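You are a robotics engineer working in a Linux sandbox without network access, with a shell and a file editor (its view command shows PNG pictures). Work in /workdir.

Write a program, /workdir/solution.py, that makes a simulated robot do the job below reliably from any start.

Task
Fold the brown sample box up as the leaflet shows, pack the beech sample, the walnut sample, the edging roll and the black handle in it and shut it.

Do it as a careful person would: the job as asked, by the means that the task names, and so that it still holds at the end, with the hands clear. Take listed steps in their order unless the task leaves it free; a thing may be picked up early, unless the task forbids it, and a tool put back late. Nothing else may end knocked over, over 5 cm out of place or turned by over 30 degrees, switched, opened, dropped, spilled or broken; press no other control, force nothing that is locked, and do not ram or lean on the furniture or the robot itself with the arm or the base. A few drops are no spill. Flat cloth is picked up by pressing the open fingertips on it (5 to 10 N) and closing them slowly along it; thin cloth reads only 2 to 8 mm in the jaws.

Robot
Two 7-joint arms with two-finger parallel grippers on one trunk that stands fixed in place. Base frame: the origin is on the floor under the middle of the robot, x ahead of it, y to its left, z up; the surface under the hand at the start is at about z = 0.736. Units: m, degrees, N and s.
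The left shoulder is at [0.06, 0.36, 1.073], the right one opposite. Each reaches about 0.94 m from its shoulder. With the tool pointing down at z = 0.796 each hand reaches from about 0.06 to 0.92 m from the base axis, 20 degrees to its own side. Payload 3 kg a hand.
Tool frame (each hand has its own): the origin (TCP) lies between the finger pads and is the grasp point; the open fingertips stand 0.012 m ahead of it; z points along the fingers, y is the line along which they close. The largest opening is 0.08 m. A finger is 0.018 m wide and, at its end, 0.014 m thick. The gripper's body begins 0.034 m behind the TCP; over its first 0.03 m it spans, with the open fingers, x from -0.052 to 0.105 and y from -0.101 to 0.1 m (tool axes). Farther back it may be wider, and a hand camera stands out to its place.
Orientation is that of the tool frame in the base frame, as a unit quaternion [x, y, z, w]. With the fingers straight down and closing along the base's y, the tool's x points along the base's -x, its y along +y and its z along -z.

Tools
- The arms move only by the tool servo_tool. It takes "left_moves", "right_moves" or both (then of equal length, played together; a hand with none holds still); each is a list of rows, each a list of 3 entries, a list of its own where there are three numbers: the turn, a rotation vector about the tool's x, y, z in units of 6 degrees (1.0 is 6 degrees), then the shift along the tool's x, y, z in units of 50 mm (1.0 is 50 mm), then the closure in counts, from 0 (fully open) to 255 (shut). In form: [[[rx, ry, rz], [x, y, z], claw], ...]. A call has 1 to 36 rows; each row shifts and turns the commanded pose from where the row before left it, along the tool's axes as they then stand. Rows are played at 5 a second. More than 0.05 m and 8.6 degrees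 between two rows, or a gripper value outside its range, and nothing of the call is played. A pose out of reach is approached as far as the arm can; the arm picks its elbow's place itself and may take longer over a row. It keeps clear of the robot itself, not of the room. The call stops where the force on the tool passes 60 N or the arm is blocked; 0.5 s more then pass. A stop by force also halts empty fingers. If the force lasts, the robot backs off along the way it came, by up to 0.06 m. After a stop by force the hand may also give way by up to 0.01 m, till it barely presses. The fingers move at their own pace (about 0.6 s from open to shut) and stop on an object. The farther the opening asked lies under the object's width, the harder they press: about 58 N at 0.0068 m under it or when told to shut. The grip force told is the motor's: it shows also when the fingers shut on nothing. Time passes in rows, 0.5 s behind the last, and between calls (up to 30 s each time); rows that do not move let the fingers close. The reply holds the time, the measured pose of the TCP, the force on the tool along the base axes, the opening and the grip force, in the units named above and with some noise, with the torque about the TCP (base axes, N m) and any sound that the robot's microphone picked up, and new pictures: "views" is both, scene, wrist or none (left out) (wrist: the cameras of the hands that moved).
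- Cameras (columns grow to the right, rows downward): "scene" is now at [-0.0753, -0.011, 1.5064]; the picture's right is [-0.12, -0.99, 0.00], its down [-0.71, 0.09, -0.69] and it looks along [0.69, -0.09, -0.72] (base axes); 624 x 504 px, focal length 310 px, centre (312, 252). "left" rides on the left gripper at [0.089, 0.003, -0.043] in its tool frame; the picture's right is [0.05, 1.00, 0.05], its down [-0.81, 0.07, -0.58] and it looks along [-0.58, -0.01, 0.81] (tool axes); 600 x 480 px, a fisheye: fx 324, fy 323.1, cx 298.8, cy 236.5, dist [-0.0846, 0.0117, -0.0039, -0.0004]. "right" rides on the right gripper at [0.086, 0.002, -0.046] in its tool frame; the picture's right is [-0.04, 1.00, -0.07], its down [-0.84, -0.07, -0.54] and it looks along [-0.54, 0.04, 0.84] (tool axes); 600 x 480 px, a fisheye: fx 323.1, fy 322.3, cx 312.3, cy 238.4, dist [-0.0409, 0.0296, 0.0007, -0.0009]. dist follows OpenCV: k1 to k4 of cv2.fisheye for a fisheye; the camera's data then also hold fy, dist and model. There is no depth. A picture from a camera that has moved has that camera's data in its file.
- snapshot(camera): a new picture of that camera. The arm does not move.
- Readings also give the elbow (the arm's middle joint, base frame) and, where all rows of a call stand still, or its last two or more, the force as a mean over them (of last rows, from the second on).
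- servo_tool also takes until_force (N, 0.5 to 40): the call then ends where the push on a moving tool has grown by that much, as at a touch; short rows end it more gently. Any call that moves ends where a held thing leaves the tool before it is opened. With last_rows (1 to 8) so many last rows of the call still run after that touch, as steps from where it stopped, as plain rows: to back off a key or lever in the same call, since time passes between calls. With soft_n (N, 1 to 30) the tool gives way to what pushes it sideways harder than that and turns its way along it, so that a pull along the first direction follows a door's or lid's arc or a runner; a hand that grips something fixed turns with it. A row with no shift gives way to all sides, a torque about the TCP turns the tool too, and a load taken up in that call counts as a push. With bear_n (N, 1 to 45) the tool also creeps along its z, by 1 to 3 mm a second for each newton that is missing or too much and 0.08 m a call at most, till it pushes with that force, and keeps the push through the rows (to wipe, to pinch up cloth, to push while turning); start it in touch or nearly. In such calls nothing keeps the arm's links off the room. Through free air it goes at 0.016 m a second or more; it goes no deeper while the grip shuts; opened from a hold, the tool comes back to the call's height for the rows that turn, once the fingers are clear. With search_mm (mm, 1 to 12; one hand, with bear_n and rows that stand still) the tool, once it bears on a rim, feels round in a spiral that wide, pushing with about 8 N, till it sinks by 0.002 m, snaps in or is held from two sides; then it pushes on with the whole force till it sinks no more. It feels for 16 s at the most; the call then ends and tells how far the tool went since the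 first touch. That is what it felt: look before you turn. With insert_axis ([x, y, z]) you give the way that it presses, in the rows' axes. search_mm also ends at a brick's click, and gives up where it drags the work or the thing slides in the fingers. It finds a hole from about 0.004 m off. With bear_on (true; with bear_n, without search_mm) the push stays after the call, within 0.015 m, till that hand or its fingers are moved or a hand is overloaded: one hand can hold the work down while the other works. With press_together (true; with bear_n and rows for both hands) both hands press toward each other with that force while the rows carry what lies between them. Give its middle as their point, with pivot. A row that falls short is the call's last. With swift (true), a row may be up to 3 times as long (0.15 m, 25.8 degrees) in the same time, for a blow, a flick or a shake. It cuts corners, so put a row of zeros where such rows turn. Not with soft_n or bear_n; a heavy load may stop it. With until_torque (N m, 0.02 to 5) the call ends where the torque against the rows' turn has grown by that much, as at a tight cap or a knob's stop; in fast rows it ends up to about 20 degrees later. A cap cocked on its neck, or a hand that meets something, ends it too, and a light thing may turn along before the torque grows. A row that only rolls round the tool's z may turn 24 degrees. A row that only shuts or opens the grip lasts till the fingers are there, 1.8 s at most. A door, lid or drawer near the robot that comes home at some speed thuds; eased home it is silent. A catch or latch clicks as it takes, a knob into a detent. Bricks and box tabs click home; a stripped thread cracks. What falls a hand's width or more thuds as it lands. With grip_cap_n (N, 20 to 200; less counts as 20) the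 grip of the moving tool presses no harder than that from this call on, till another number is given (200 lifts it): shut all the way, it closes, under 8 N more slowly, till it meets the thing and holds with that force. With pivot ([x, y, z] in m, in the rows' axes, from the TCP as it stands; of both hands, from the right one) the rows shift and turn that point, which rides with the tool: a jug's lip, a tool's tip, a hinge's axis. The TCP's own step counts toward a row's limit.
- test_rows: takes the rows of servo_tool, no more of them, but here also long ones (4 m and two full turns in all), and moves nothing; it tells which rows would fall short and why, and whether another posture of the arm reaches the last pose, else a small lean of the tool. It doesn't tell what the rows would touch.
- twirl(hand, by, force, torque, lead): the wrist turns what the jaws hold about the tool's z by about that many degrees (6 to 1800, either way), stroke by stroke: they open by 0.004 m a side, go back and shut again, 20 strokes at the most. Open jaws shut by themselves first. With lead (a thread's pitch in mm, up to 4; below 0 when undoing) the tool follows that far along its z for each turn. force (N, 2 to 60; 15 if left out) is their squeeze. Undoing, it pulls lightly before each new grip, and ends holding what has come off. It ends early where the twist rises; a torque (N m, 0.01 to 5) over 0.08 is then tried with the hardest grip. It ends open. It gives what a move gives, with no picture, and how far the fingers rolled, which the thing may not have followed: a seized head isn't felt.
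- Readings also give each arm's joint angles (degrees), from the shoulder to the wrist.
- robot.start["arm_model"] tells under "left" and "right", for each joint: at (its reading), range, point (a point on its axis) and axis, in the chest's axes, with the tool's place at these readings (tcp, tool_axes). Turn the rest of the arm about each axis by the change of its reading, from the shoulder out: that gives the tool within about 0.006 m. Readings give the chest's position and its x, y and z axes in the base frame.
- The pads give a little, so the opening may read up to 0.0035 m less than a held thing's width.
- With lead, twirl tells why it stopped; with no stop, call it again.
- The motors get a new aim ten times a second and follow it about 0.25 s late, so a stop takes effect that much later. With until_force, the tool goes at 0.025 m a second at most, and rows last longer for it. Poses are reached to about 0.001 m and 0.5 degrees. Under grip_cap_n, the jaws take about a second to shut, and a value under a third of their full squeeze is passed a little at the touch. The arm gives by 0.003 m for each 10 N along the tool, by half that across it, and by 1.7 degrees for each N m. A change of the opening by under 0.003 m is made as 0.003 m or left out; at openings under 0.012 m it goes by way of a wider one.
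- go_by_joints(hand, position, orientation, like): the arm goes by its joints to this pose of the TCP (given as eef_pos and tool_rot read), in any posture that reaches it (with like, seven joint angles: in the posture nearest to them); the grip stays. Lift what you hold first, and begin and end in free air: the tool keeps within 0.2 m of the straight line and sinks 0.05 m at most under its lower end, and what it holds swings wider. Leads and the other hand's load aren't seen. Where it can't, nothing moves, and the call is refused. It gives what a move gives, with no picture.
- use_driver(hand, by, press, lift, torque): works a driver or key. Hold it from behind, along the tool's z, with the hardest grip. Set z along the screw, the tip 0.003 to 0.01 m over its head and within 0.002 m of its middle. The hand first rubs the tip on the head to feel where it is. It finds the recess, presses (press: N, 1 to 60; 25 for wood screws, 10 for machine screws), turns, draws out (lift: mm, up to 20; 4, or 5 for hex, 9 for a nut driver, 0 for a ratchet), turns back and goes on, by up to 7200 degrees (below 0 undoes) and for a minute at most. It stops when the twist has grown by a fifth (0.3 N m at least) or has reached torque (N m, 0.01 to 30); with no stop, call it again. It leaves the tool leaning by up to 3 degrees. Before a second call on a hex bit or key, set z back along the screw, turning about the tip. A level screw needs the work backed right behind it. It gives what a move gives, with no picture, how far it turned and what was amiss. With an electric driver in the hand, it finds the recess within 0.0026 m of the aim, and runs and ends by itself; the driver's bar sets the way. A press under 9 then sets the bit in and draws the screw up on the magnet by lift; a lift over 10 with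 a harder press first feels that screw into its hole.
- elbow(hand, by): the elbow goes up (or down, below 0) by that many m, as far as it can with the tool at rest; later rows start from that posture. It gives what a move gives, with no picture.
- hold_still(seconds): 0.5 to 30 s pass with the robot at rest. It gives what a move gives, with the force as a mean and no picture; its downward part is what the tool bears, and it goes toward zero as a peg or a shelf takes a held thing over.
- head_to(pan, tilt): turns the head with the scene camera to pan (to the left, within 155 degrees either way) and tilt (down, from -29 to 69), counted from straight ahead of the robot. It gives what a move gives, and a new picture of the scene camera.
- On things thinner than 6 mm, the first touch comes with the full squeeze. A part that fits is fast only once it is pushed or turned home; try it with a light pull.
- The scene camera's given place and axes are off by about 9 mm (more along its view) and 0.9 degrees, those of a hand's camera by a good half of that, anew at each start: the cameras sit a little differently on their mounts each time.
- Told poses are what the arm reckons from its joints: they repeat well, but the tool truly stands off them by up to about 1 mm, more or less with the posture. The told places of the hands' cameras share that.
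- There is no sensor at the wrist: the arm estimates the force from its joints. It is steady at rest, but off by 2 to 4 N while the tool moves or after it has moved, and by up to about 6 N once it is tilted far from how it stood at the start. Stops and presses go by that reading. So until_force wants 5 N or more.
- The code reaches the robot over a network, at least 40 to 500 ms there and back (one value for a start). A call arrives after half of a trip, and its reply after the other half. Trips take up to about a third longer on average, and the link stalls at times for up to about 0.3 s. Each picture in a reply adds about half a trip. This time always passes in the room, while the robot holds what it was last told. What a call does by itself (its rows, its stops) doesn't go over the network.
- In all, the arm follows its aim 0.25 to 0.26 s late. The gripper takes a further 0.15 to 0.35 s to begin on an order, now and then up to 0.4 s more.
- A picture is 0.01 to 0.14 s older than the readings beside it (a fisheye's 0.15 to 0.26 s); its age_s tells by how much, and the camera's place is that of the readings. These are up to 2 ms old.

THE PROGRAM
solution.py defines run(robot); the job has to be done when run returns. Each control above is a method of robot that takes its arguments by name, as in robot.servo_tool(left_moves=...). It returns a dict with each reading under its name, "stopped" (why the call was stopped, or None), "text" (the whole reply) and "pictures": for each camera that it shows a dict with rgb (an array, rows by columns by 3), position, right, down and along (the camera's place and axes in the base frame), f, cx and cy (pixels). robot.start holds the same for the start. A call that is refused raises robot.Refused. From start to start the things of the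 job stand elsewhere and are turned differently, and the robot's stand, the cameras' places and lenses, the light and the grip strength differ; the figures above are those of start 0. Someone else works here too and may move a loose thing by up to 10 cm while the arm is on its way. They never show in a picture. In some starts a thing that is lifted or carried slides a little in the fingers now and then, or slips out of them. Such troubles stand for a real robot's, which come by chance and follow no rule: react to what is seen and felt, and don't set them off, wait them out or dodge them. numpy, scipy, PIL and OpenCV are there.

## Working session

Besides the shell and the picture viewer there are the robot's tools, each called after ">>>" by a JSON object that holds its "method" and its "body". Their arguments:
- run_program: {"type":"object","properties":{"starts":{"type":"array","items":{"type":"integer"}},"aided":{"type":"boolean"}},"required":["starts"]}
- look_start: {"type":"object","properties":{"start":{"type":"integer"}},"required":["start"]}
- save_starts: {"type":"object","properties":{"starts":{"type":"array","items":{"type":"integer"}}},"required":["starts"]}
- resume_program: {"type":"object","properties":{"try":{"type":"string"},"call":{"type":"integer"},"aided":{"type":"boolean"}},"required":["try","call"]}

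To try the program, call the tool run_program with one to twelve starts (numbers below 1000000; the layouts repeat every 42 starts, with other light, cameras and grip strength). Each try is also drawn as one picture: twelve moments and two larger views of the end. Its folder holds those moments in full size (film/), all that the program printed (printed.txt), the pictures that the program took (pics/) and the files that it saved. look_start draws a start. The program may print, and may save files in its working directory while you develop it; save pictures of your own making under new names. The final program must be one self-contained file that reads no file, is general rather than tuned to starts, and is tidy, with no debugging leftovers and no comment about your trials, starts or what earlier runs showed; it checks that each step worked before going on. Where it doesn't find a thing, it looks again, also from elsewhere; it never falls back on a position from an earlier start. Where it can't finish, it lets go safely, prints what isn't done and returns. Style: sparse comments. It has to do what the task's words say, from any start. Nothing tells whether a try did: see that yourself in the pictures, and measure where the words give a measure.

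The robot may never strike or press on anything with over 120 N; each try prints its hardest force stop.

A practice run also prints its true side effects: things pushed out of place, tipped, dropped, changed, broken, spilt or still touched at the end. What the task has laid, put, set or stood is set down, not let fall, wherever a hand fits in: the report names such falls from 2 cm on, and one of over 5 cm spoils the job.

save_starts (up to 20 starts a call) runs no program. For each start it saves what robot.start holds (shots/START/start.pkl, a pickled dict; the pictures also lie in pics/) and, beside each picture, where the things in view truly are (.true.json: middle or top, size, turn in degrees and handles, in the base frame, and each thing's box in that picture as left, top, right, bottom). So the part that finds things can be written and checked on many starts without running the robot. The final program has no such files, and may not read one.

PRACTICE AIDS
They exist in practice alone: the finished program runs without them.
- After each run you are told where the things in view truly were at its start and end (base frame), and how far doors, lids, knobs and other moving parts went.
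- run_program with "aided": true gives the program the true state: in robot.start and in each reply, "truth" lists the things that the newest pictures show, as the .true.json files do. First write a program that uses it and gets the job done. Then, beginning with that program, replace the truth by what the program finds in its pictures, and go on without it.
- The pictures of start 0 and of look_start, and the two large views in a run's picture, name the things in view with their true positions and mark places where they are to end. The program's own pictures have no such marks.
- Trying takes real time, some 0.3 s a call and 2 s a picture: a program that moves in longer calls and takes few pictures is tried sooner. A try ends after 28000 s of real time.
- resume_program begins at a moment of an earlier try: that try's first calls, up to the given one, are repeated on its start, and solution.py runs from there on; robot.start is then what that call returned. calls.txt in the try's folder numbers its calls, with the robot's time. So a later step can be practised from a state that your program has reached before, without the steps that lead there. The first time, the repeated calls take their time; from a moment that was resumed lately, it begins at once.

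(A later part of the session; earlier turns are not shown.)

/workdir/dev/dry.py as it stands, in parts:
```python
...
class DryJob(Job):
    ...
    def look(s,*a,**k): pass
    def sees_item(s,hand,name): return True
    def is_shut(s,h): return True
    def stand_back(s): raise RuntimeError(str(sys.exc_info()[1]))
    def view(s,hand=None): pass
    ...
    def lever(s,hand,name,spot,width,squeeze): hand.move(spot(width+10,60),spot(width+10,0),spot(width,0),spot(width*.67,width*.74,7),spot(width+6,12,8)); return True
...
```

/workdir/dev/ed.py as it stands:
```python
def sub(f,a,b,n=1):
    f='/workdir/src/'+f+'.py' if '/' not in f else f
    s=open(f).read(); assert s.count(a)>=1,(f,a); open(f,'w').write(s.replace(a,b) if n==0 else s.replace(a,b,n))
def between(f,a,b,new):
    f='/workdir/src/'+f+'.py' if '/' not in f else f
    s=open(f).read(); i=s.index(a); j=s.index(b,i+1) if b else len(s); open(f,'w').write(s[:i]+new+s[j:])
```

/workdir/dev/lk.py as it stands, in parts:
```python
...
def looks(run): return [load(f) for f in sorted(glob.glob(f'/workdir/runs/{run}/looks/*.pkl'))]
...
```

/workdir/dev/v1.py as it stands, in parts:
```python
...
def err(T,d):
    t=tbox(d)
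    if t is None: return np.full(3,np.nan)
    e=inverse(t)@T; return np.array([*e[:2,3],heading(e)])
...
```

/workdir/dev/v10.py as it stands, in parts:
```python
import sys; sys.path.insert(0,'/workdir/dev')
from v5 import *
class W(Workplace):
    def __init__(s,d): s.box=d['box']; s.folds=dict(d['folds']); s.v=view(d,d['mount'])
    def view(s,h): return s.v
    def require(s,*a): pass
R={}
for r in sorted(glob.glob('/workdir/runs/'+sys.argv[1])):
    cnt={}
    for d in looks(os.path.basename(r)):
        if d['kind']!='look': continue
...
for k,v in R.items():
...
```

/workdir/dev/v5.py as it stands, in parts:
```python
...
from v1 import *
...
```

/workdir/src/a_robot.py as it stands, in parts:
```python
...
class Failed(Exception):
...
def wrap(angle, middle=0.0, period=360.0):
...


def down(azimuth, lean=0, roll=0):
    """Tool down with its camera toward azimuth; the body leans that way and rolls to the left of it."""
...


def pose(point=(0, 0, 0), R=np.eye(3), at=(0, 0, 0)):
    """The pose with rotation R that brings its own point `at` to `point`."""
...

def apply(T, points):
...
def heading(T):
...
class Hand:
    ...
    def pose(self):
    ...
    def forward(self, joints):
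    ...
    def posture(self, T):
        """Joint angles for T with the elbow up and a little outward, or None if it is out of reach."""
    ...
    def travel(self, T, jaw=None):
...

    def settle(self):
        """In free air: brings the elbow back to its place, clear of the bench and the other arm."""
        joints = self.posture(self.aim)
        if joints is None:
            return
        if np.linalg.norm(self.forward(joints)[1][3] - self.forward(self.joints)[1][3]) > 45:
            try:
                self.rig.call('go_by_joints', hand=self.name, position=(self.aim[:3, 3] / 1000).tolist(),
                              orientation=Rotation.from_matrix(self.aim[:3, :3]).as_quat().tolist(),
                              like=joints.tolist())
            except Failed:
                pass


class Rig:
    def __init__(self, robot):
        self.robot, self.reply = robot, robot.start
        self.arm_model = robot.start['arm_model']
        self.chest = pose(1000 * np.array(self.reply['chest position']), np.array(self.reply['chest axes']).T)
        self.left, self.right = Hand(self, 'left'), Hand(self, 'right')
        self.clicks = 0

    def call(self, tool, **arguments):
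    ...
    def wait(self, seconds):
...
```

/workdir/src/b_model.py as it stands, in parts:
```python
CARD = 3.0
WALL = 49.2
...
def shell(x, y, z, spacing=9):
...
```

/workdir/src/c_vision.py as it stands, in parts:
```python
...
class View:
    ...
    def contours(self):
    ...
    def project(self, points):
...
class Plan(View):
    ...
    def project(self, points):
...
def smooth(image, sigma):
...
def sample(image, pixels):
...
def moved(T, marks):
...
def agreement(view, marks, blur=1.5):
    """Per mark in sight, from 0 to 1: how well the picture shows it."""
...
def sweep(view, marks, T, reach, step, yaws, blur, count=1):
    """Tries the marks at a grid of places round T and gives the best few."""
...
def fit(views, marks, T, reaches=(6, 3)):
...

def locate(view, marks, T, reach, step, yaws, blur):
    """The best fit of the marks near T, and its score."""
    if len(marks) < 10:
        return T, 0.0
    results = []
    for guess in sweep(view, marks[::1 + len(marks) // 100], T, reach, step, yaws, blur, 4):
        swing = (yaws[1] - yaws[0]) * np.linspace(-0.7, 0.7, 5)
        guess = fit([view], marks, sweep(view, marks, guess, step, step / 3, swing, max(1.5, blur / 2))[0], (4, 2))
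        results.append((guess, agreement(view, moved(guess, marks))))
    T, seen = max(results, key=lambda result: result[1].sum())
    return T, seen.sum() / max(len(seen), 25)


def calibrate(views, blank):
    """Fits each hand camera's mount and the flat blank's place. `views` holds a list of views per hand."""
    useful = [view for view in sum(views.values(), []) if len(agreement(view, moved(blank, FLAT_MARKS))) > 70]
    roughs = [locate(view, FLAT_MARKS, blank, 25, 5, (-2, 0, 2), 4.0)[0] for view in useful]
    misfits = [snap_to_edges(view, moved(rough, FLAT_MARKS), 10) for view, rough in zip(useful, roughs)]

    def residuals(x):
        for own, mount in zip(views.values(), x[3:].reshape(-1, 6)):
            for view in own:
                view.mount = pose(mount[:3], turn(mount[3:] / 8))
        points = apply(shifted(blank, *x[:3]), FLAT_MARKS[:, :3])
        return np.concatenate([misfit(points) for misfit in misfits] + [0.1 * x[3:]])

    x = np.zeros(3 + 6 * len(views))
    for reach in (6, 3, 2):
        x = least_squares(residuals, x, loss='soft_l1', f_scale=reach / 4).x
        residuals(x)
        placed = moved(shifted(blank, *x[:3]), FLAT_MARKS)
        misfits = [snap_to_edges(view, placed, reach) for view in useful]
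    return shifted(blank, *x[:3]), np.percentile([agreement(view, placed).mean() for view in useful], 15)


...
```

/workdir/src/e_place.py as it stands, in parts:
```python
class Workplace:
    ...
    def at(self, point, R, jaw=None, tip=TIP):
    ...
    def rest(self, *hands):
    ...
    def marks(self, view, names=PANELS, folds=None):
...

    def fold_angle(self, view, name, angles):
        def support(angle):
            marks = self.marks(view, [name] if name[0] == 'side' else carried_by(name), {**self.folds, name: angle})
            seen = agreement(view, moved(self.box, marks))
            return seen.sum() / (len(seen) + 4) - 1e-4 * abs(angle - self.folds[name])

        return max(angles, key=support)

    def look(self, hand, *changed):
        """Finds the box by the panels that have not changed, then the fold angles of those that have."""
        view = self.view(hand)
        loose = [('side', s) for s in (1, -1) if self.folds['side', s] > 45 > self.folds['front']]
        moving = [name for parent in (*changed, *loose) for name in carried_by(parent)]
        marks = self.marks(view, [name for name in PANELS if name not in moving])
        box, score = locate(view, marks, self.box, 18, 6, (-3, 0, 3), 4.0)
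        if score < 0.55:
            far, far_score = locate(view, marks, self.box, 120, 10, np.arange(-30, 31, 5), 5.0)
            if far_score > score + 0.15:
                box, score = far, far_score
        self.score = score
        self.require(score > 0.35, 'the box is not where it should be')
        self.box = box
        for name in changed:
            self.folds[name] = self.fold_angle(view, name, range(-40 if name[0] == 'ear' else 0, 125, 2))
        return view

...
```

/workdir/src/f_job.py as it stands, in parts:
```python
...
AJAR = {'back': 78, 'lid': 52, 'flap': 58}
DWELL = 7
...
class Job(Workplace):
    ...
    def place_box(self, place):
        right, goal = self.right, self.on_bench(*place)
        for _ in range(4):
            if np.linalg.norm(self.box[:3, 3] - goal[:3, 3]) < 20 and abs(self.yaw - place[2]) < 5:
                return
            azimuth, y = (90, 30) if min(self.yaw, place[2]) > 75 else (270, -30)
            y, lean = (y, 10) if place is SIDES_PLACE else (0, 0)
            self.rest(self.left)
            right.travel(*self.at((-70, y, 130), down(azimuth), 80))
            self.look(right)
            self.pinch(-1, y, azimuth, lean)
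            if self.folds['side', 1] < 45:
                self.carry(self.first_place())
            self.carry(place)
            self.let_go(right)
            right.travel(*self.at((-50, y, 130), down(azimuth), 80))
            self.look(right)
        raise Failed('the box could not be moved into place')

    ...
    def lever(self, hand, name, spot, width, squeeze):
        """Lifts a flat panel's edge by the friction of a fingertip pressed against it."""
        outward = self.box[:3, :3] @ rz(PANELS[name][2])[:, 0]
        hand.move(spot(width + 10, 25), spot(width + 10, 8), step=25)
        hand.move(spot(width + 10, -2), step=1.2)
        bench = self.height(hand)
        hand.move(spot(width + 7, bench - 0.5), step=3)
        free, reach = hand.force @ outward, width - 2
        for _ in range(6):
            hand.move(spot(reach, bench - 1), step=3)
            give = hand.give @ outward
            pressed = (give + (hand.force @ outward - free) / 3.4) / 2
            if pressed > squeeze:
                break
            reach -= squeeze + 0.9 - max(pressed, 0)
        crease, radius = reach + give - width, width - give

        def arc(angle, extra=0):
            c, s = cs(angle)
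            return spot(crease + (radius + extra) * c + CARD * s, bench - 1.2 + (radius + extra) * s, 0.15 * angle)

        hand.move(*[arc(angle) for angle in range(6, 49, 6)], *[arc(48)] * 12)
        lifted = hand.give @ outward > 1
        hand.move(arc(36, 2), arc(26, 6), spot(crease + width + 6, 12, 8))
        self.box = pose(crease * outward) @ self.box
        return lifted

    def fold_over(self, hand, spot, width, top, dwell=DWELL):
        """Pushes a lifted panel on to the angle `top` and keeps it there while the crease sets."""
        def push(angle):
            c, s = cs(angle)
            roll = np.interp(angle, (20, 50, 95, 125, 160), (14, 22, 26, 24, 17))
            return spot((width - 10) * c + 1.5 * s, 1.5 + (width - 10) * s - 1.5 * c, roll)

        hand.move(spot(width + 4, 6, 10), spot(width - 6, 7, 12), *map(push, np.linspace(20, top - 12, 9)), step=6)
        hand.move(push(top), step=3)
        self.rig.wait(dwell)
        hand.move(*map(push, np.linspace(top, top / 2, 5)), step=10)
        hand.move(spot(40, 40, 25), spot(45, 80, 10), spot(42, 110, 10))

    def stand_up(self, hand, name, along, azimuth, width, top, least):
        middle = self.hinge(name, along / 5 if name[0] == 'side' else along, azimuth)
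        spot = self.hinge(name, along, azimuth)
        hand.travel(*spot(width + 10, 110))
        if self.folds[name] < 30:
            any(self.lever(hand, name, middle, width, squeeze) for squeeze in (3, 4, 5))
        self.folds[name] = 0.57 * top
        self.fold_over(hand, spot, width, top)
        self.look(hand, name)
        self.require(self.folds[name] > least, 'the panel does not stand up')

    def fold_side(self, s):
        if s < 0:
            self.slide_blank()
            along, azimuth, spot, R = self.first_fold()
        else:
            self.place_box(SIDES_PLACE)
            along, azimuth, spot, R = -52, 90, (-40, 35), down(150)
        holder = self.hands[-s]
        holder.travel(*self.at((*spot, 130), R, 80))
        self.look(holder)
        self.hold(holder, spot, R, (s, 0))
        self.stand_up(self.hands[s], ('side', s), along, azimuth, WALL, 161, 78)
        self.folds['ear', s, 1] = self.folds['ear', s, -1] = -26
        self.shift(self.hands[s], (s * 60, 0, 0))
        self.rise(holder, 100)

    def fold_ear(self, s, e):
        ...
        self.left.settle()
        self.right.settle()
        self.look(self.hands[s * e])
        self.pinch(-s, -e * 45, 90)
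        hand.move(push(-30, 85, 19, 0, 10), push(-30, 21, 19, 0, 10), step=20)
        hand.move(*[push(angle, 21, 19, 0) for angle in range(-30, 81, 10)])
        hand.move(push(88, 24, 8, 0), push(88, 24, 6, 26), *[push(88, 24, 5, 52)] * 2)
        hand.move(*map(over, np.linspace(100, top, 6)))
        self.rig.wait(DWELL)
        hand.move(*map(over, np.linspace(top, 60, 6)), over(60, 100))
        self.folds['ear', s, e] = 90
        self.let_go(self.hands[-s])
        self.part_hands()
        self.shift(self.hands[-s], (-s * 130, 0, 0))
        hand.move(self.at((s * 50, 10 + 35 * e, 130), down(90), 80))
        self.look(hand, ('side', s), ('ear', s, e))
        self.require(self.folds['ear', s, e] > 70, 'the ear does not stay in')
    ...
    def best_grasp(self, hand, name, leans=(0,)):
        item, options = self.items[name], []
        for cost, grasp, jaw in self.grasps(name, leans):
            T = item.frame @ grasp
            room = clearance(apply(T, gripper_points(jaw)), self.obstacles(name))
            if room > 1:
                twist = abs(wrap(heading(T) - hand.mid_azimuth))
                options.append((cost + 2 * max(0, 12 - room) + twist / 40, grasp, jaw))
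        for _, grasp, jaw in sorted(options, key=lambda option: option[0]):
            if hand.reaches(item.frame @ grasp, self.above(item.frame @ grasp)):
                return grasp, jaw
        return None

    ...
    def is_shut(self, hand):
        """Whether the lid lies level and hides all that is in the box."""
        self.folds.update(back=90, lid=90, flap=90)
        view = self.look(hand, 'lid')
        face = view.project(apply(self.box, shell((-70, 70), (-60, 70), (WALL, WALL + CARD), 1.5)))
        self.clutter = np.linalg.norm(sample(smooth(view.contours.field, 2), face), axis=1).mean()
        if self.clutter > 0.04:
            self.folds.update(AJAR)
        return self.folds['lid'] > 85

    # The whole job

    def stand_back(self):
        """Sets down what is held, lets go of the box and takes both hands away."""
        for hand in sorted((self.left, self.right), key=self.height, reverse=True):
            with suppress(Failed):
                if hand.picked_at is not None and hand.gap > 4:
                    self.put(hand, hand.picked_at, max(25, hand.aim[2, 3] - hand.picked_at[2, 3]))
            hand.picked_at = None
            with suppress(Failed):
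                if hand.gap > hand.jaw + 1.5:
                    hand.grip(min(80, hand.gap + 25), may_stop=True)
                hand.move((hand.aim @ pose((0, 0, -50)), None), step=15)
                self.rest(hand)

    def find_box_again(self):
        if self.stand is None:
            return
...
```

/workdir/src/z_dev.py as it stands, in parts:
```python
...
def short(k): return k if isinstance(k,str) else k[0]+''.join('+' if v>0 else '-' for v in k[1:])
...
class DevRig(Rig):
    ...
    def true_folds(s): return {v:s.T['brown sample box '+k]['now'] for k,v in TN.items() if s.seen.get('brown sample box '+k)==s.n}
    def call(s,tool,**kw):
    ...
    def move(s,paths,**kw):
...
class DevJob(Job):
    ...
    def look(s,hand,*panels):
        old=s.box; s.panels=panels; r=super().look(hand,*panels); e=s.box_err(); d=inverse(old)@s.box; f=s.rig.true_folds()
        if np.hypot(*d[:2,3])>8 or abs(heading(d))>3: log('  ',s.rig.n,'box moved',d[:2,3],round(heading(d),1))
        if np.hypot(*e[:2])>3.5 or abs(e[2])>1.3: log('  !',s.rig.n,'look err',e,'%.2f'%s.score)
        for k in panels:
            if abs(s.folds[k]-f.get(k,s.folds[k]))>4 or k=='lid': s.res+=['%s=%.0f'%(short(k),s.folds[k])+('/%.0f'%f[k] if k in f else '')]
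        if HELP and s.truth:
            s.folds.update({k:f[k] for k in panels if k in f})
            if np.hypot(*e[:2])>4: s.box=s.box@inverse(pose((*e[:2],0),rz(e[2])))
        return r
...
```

```bash
cd /workdir && dev/t 56_18 508 515; python3 - <<'E'
import sys; sys.path.insert(0,'dev')
from ed import *
between('a_robot',"    def settle(self):","class Rig:",'''    def settle(self):
        """In free air: brings the elbow clear of the bench and the other arm, and the tool onto its aim."""
        joints = self.posture(self.aim)
        if joints is None:
            return
        elbow_way = self.forward(joints)[1][3] - self.forward(self.joints)[1][3]
        if np.linalg.norm(elbow_way) > 45 or np.linalg.norm(self.give) > 1.8:
            with suppress(Failed):
                self.rig.call('go_by_joints', hand=self.name, position=(self.aim[:3, 3] / 1000).tolist(),
                              orientation=Rotation.from_matrix(self.aim[:3, :3]).as_quat().tolist(),
                              like=joints.tolist())


''')
between('c_vision',"def locate(","def calibrate",'''def locate(view, marks, T, reach, step, yaws, blur, trust=0.0):
    """The best fit of the marks near T, and its score. With `trust`, a fit counts less the further it lies."""
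    if len(marks) < 10:
        return T, 0.0
    results = []
    for guess in [T] + sweep(view, marks[::1 + len(marks) // 100], T, reach, step, yaws, blur, 4):
        swing = (yaws[1] - yaws[0]) * np.linspace(-0.7, 0.7, 5)
        guess = fit([view], marks, sweep(view, marks, guess, step, step / 3, swing, max(1.5, blur / 2))[0], (4, 2))
        results.append((guess, agreement(view, moved(guess, marks)), np.linalg.norm(guess[:3, 3] - T[:3, 3])))
    T, seen, _ = max(results, key=lambda result: result[1].sum() * (1 - trust * result[2]))
    return T, seen.sum() / max(len(seen), 25)


''')
sub('e_place',"18, 6, (-3, 0, 3), 4.0)","18, 6, (-3, 0, 3), 4.0, trust=0.01)")
between('f_job',"        for _ in range(6):\n            hand.move(spot(reach","        crease, radius","""        for _ in range(6):
            hand.move(spot(reach, bench - 1), step=3)
            give = hand.give @ outward
            pressed = (give + (hand.force @ outward - free) / 3.4) / 2
            if pressed > squeeze:
                break
            reach = max(width - 16, reach - squeeze - 0.9 + max(pressed, 0))
""")
sub('f_job',"crease, radius = reach + give - width, width - give","crease, radius = reach + give - width, width - give")
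between('f_job',"        lifted = hand.give","    def fold_over","""        hand.move(arc(36, 2), arc(26, 6), spot(crease + width + 6, 12, 8))
        self.box = pose(np.clip(crease, -5, 5) * outward) @ self.box

""")
between('f_job',"        hand.travel(*spot(width + 10, 110))","    def fold_side","""        hand.travel(*spot(width + 10, 110))
        if self.folds[name]:
            self.look(hand, name)
        for squeeze in (3.5, 4.5):
            if self.folds[name] < 22:
                self.lever(hand, name, middle, width, squeeze)
            self.folds[name] = 0.57 * top
            self.fold_over(hand, spot, width, top)
            self.look(hand, name)
            if self.folds[name] > least:
                return
        raise Failed('a panel does not stand up')

""")
sub('f_job',"def fold_over(self, hand, spot, width, top, dwell=DWELL):","def fold_over(self, hand, spot, width, top):")
sub('f_job',"self.rig.wait(dwell)","self.rig.wait(DWELL)")
between('f_job',"            if room > 1:","        for _, grasp, jaw in sorted","""            twist = abs(wrap(heading(T) - hand.mid_azimuth))
            if room > 1 and twist < 140:
                options.append((cost + 2 * max(0, 12 - room) + twist / 40, grasp, jaw))
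""")
between('f_job',"        view = self.look(hand, 'lid')","    # The whole job","""        view = self.look(hand)
        self.folds['lid'] = self.fold_angle(view, 'lid', range(72, 96))
        face = view.project(apply(self.box, shell((-70, 70), (-55, -12), (WALL, WALL + CARD), 1.5)))
        self.clutter = np.linalg.norm(sample(smooth(view.contours.field, 2), face), axis=1).mean()
        if self.clutter > 0.07:
            self.folds.update(AJAR)
        return self.folds['lid'] > 86

""")
E
dev/build "RETRY=True"; python3 dev/v10.py '05[56]*' | grep -v "e [0-9.]*/[12]\.. .* s 0.[789]. a [0-4]$"; python3 - <<'E'
import sys; sys.path.insert(0,'/workdir/dev')
from v5 import *
class W(Job):
    def __init__(s,d): s.box=d['box']; s.folds=dict(d['folds']); s.v=view(d,d['mount'])
    def view(s,h): return s.v
    def require(s,*a): pass
for r in sorted(glob.glob('/workdir/runs/05[56]*')):
    for d in looks(os.path.basename(r)):
        if d['kind']=='look' and d['panels']==('lid',):
            w=W(d); ok=w.is_shut(None); print(d['run'][9:],ok,'%.2f %.3f'%(w.score,w.clutter),w.folds['lid'],err(w.box,d)[1].round(),end='; ')
E
```

```text
509 rest box 2 0 1 y-1 t0 r:e 9.6 -0.2 16.6
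510 rest
511 travel r:e 6.0 1.2 16.5
514 pinch r:e 5.3 -1.1 16.8
515 lower
sides 3 e 2.2/4.3 15:79 y 1.2 s 0.74 a 12
sides 5 e 1.6/3.1 3:112 y 0.4 s 0.85 a 0
sides 6 e 1.4/3.7 3:121 y 0.5 s 0.86 a 0
sides 7 e 1.3/3.1 3:124 y 0.4 s 0.70 a 1
sides 8 e 2.0/3.0 3:131 y 0.3 s 0.73 a 10
wings 6 e 1.4/3.3 40:336 y 0.7 s 0.80 a 2
flap 1 e 1.5/3.0 40:344 y 0.3 s 0.83 a 0
flap 4 e 4.2/23.1 18:444 y 0.6 s 0.59 a 37
flap 5 e 1.8/3.4 3:403 y 0.4 s 0.67 a 5
back 2 e 1.1/1.6 3:426 y 0.2 s 0.87 a 42
box 1 e 2.3/6.8 9:654 y 1.2 s 0.28 a 1
box 2 e 1.5/1.8 3:599 y 0.6 s 0.75 a 90
flap 6 e 1.1/1.1 18:461 y 0.2 s 0.64 a 0
flap 7 e 1.4/1.4 18:508 y 0.2 s 0.63 a 0
flap 9 e 1.5/1.5 18:528 y 0.2 s 0.62 a 0
box 3 e 2.1/2.2 3:575 y 0.1 s 0.58 a 1
box 5 e 1.7/2.1 3:618 y 1.3 s 0.57 a 1
box 7 e 5.4/12.2 40:650 y 0.4 s 0.58 a 0
3 False 0.42 0.174 52 2.0; 26 True 0.74 0.019 92 1.0; 26 True 0.78 0.014 89 1.0; 26 True 0.76 0.018 90 2.0; 26 True 0.73 0.019 90 1.0; 3 True 0.69 0.015 89 2.0; 3 True 0.70 0.016 89 2.0; 3 True 0.70 0.015 89 2.0; 3 True 0.70 0.016 89 2.0; 33 True 0.67 0.014 89 -1.0; 33 True 0.73 0.017 91 nan; 33 True 0.72 0.019 90 nan; 33 True 0.68 0.022 90 nan; 40 True 0.57 0.029 90 5.0; 40 True 0.58 0.028 90 4.0; 40 True 0.64 0.027 90 3.0; 40 True 0.66 0.027 90 2.0; 
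```

```bash
cd /workdir && python3 - <<'E'
import sys; sys.path.insert(0,'dev')
from ed import *
sub('f_job',"""        if self.folds[name]:
            self.look(hand, name)
""","""        if self.folds[name]:
            self.measure_fold(self.view(hand), name)
""")
sub('f_job',"""            self.look(hand, name)
            if self.folds[name] > least:""","""            if self.measure_fold(self.view(hand), name) > least:""")
sub('e_place',"def fold_angle(self, view, name, angles):","def measure_fold(self, view, name, angles=range(0, 125, 2)):")
sub('e_place',"        return max(angles, key=support)","        self.folds[name] = max(angles, key=support)\n        return self.folds[name]")
sub('e_place',"self.folds[name] = self.fold_angle(view, name, range(-40 if name[0] == 'ear' else 0, 125, 2))","self.measure_fold(view, name, range(-40 if name[0] == 'ear' else 0, 125, 2))")
sub('f_job',"self.folds['lid'] = self.fold_angle(view, 'lid', range(72, 96))","self.measure_fold(view, 'lid', range(72, 96))")
sub('f_job',"""                hand.move((hand.aim @ pose((0, 0, -50)), None), step=15)
                self.rest(hand)
""","""                hand.move((hand.aim @ pose((0, 0, -50)), None), step=15)
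            with suppress(Failed):
                self.rest(hand)
            hand.settle()
""")
sub('z_dev',"""        for k in panels:
            if abs(s.folds[k]-f.get(k,s.folds[k]))>4 or k=='lid': s.res+=['%s=%.0f'%(short(k),s.folds[k])+('/%.0f'%f[k] if k in f else '')]
""","")
sub('z_dev',"    def is_shut(s,h):","""    def measure_fold(s,v,k,*a):
        r=super().measure_fold(v,k,*a); f=s.rig.true_folds()
        if abs(r-f.get(k,r))>5 or k=='lid' or r<35: s.res+=['%s=%.0f'%(short(k),r)+('/%.0f'%f[k] if k in f else '')]
        return r
    def is_shut(s,h):""")
sub('/workdir/dev/dry.py',"    def is_shut(s,h): return True","    def is_shut(s,h): return True\n    def measure_fold(s,v,k,*a): return s.folds[k]")
E
dev/build "RETRY=True"; dev/d "range(42)" 3 200 | sed 's/start //; s/ 2  3 *$//; s/ 1  / /' | tr '\n' ';'
```

```text
;0 rbla:-42;1 rbee:-25 redg:-0 rbla:12;2 rwal:-0 redg:-25 rbla:-0;3 rwal:-0;4 rbla:-25;5 1 ;6 rwal:-0;7 1 ;8 rbee:-0 rwal:18 rbla:-35;9 rbee:-0 rwal:-0 redg:-0 2    ! no ik 63 right [588.5 257.9 884. ] -70 3  ;10 rbee:18;11 rbee:-0 rbla:-0;12 rbee:12 redg:-0;13 rwal:-0 rbla:-0;14 rbee:-0 redg:-0 lbla:18;15 redg:-0;16 rbee:-0;17 rbee:-35 redg:-0 rbla:-0;18 rbee:18 rwal:-0 redg:-0;19 rwal:12;20 redg:18 rbla:-0;21 redg:-0 rbla:-0 lwal:-35 rbla:-25;22 rbee:-0;23 2  slide 3  ;24 rbee:-0 rwal:-35 redg:-0;25 rbee:-0 2  slide 3  ;26 rbee:-0 rwal:-0;27 redg:-35;28 rbee:12 rbla:12;29 rbee:-0 rwal:-0;30 1 ;31 rbee:-0 rwal:12 rbla:-0;32 redg:-0;33 redg:-0 rbla:18;34 rbee:12 rwal:-0 rbla:-0;35 rwal:-0 rbla:18;36 redg:-0 rbla:-0;37 rbee:-0;38 rbee:-0 rwal:-0 rbla:-0;39 1 ;40 1 ;41 rbee:-0 rwal:12 redg:-0 rbla:-0;
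```

```bash
cd /workdir && python3 - <<'E'
import sys; sys.path.insert(0,'dev')
from ed import *
sub('f_job',"right.travel(*self.at((-70, y, 130), down(azimuth), 80))","right.travel(*self.at((-70, y, 130), down(azimuth, lean), 80))")
E
dev/build "RETRY=True"; dev/d "[9]" 17 400
```

```text
start 9 1  rbee:-0 rwal:-0 redg:-0 2  3  4 lding the ears 5 lding the ears 6 lding the ears 7 lding the ears 8 the front wall 9  the lid wings 10  the lid wings 11 g the lid flap 12  the back wall 13 e beech sample 14  walnut sample 15 he edging roll 16 e black handle 17 utting the box  
```

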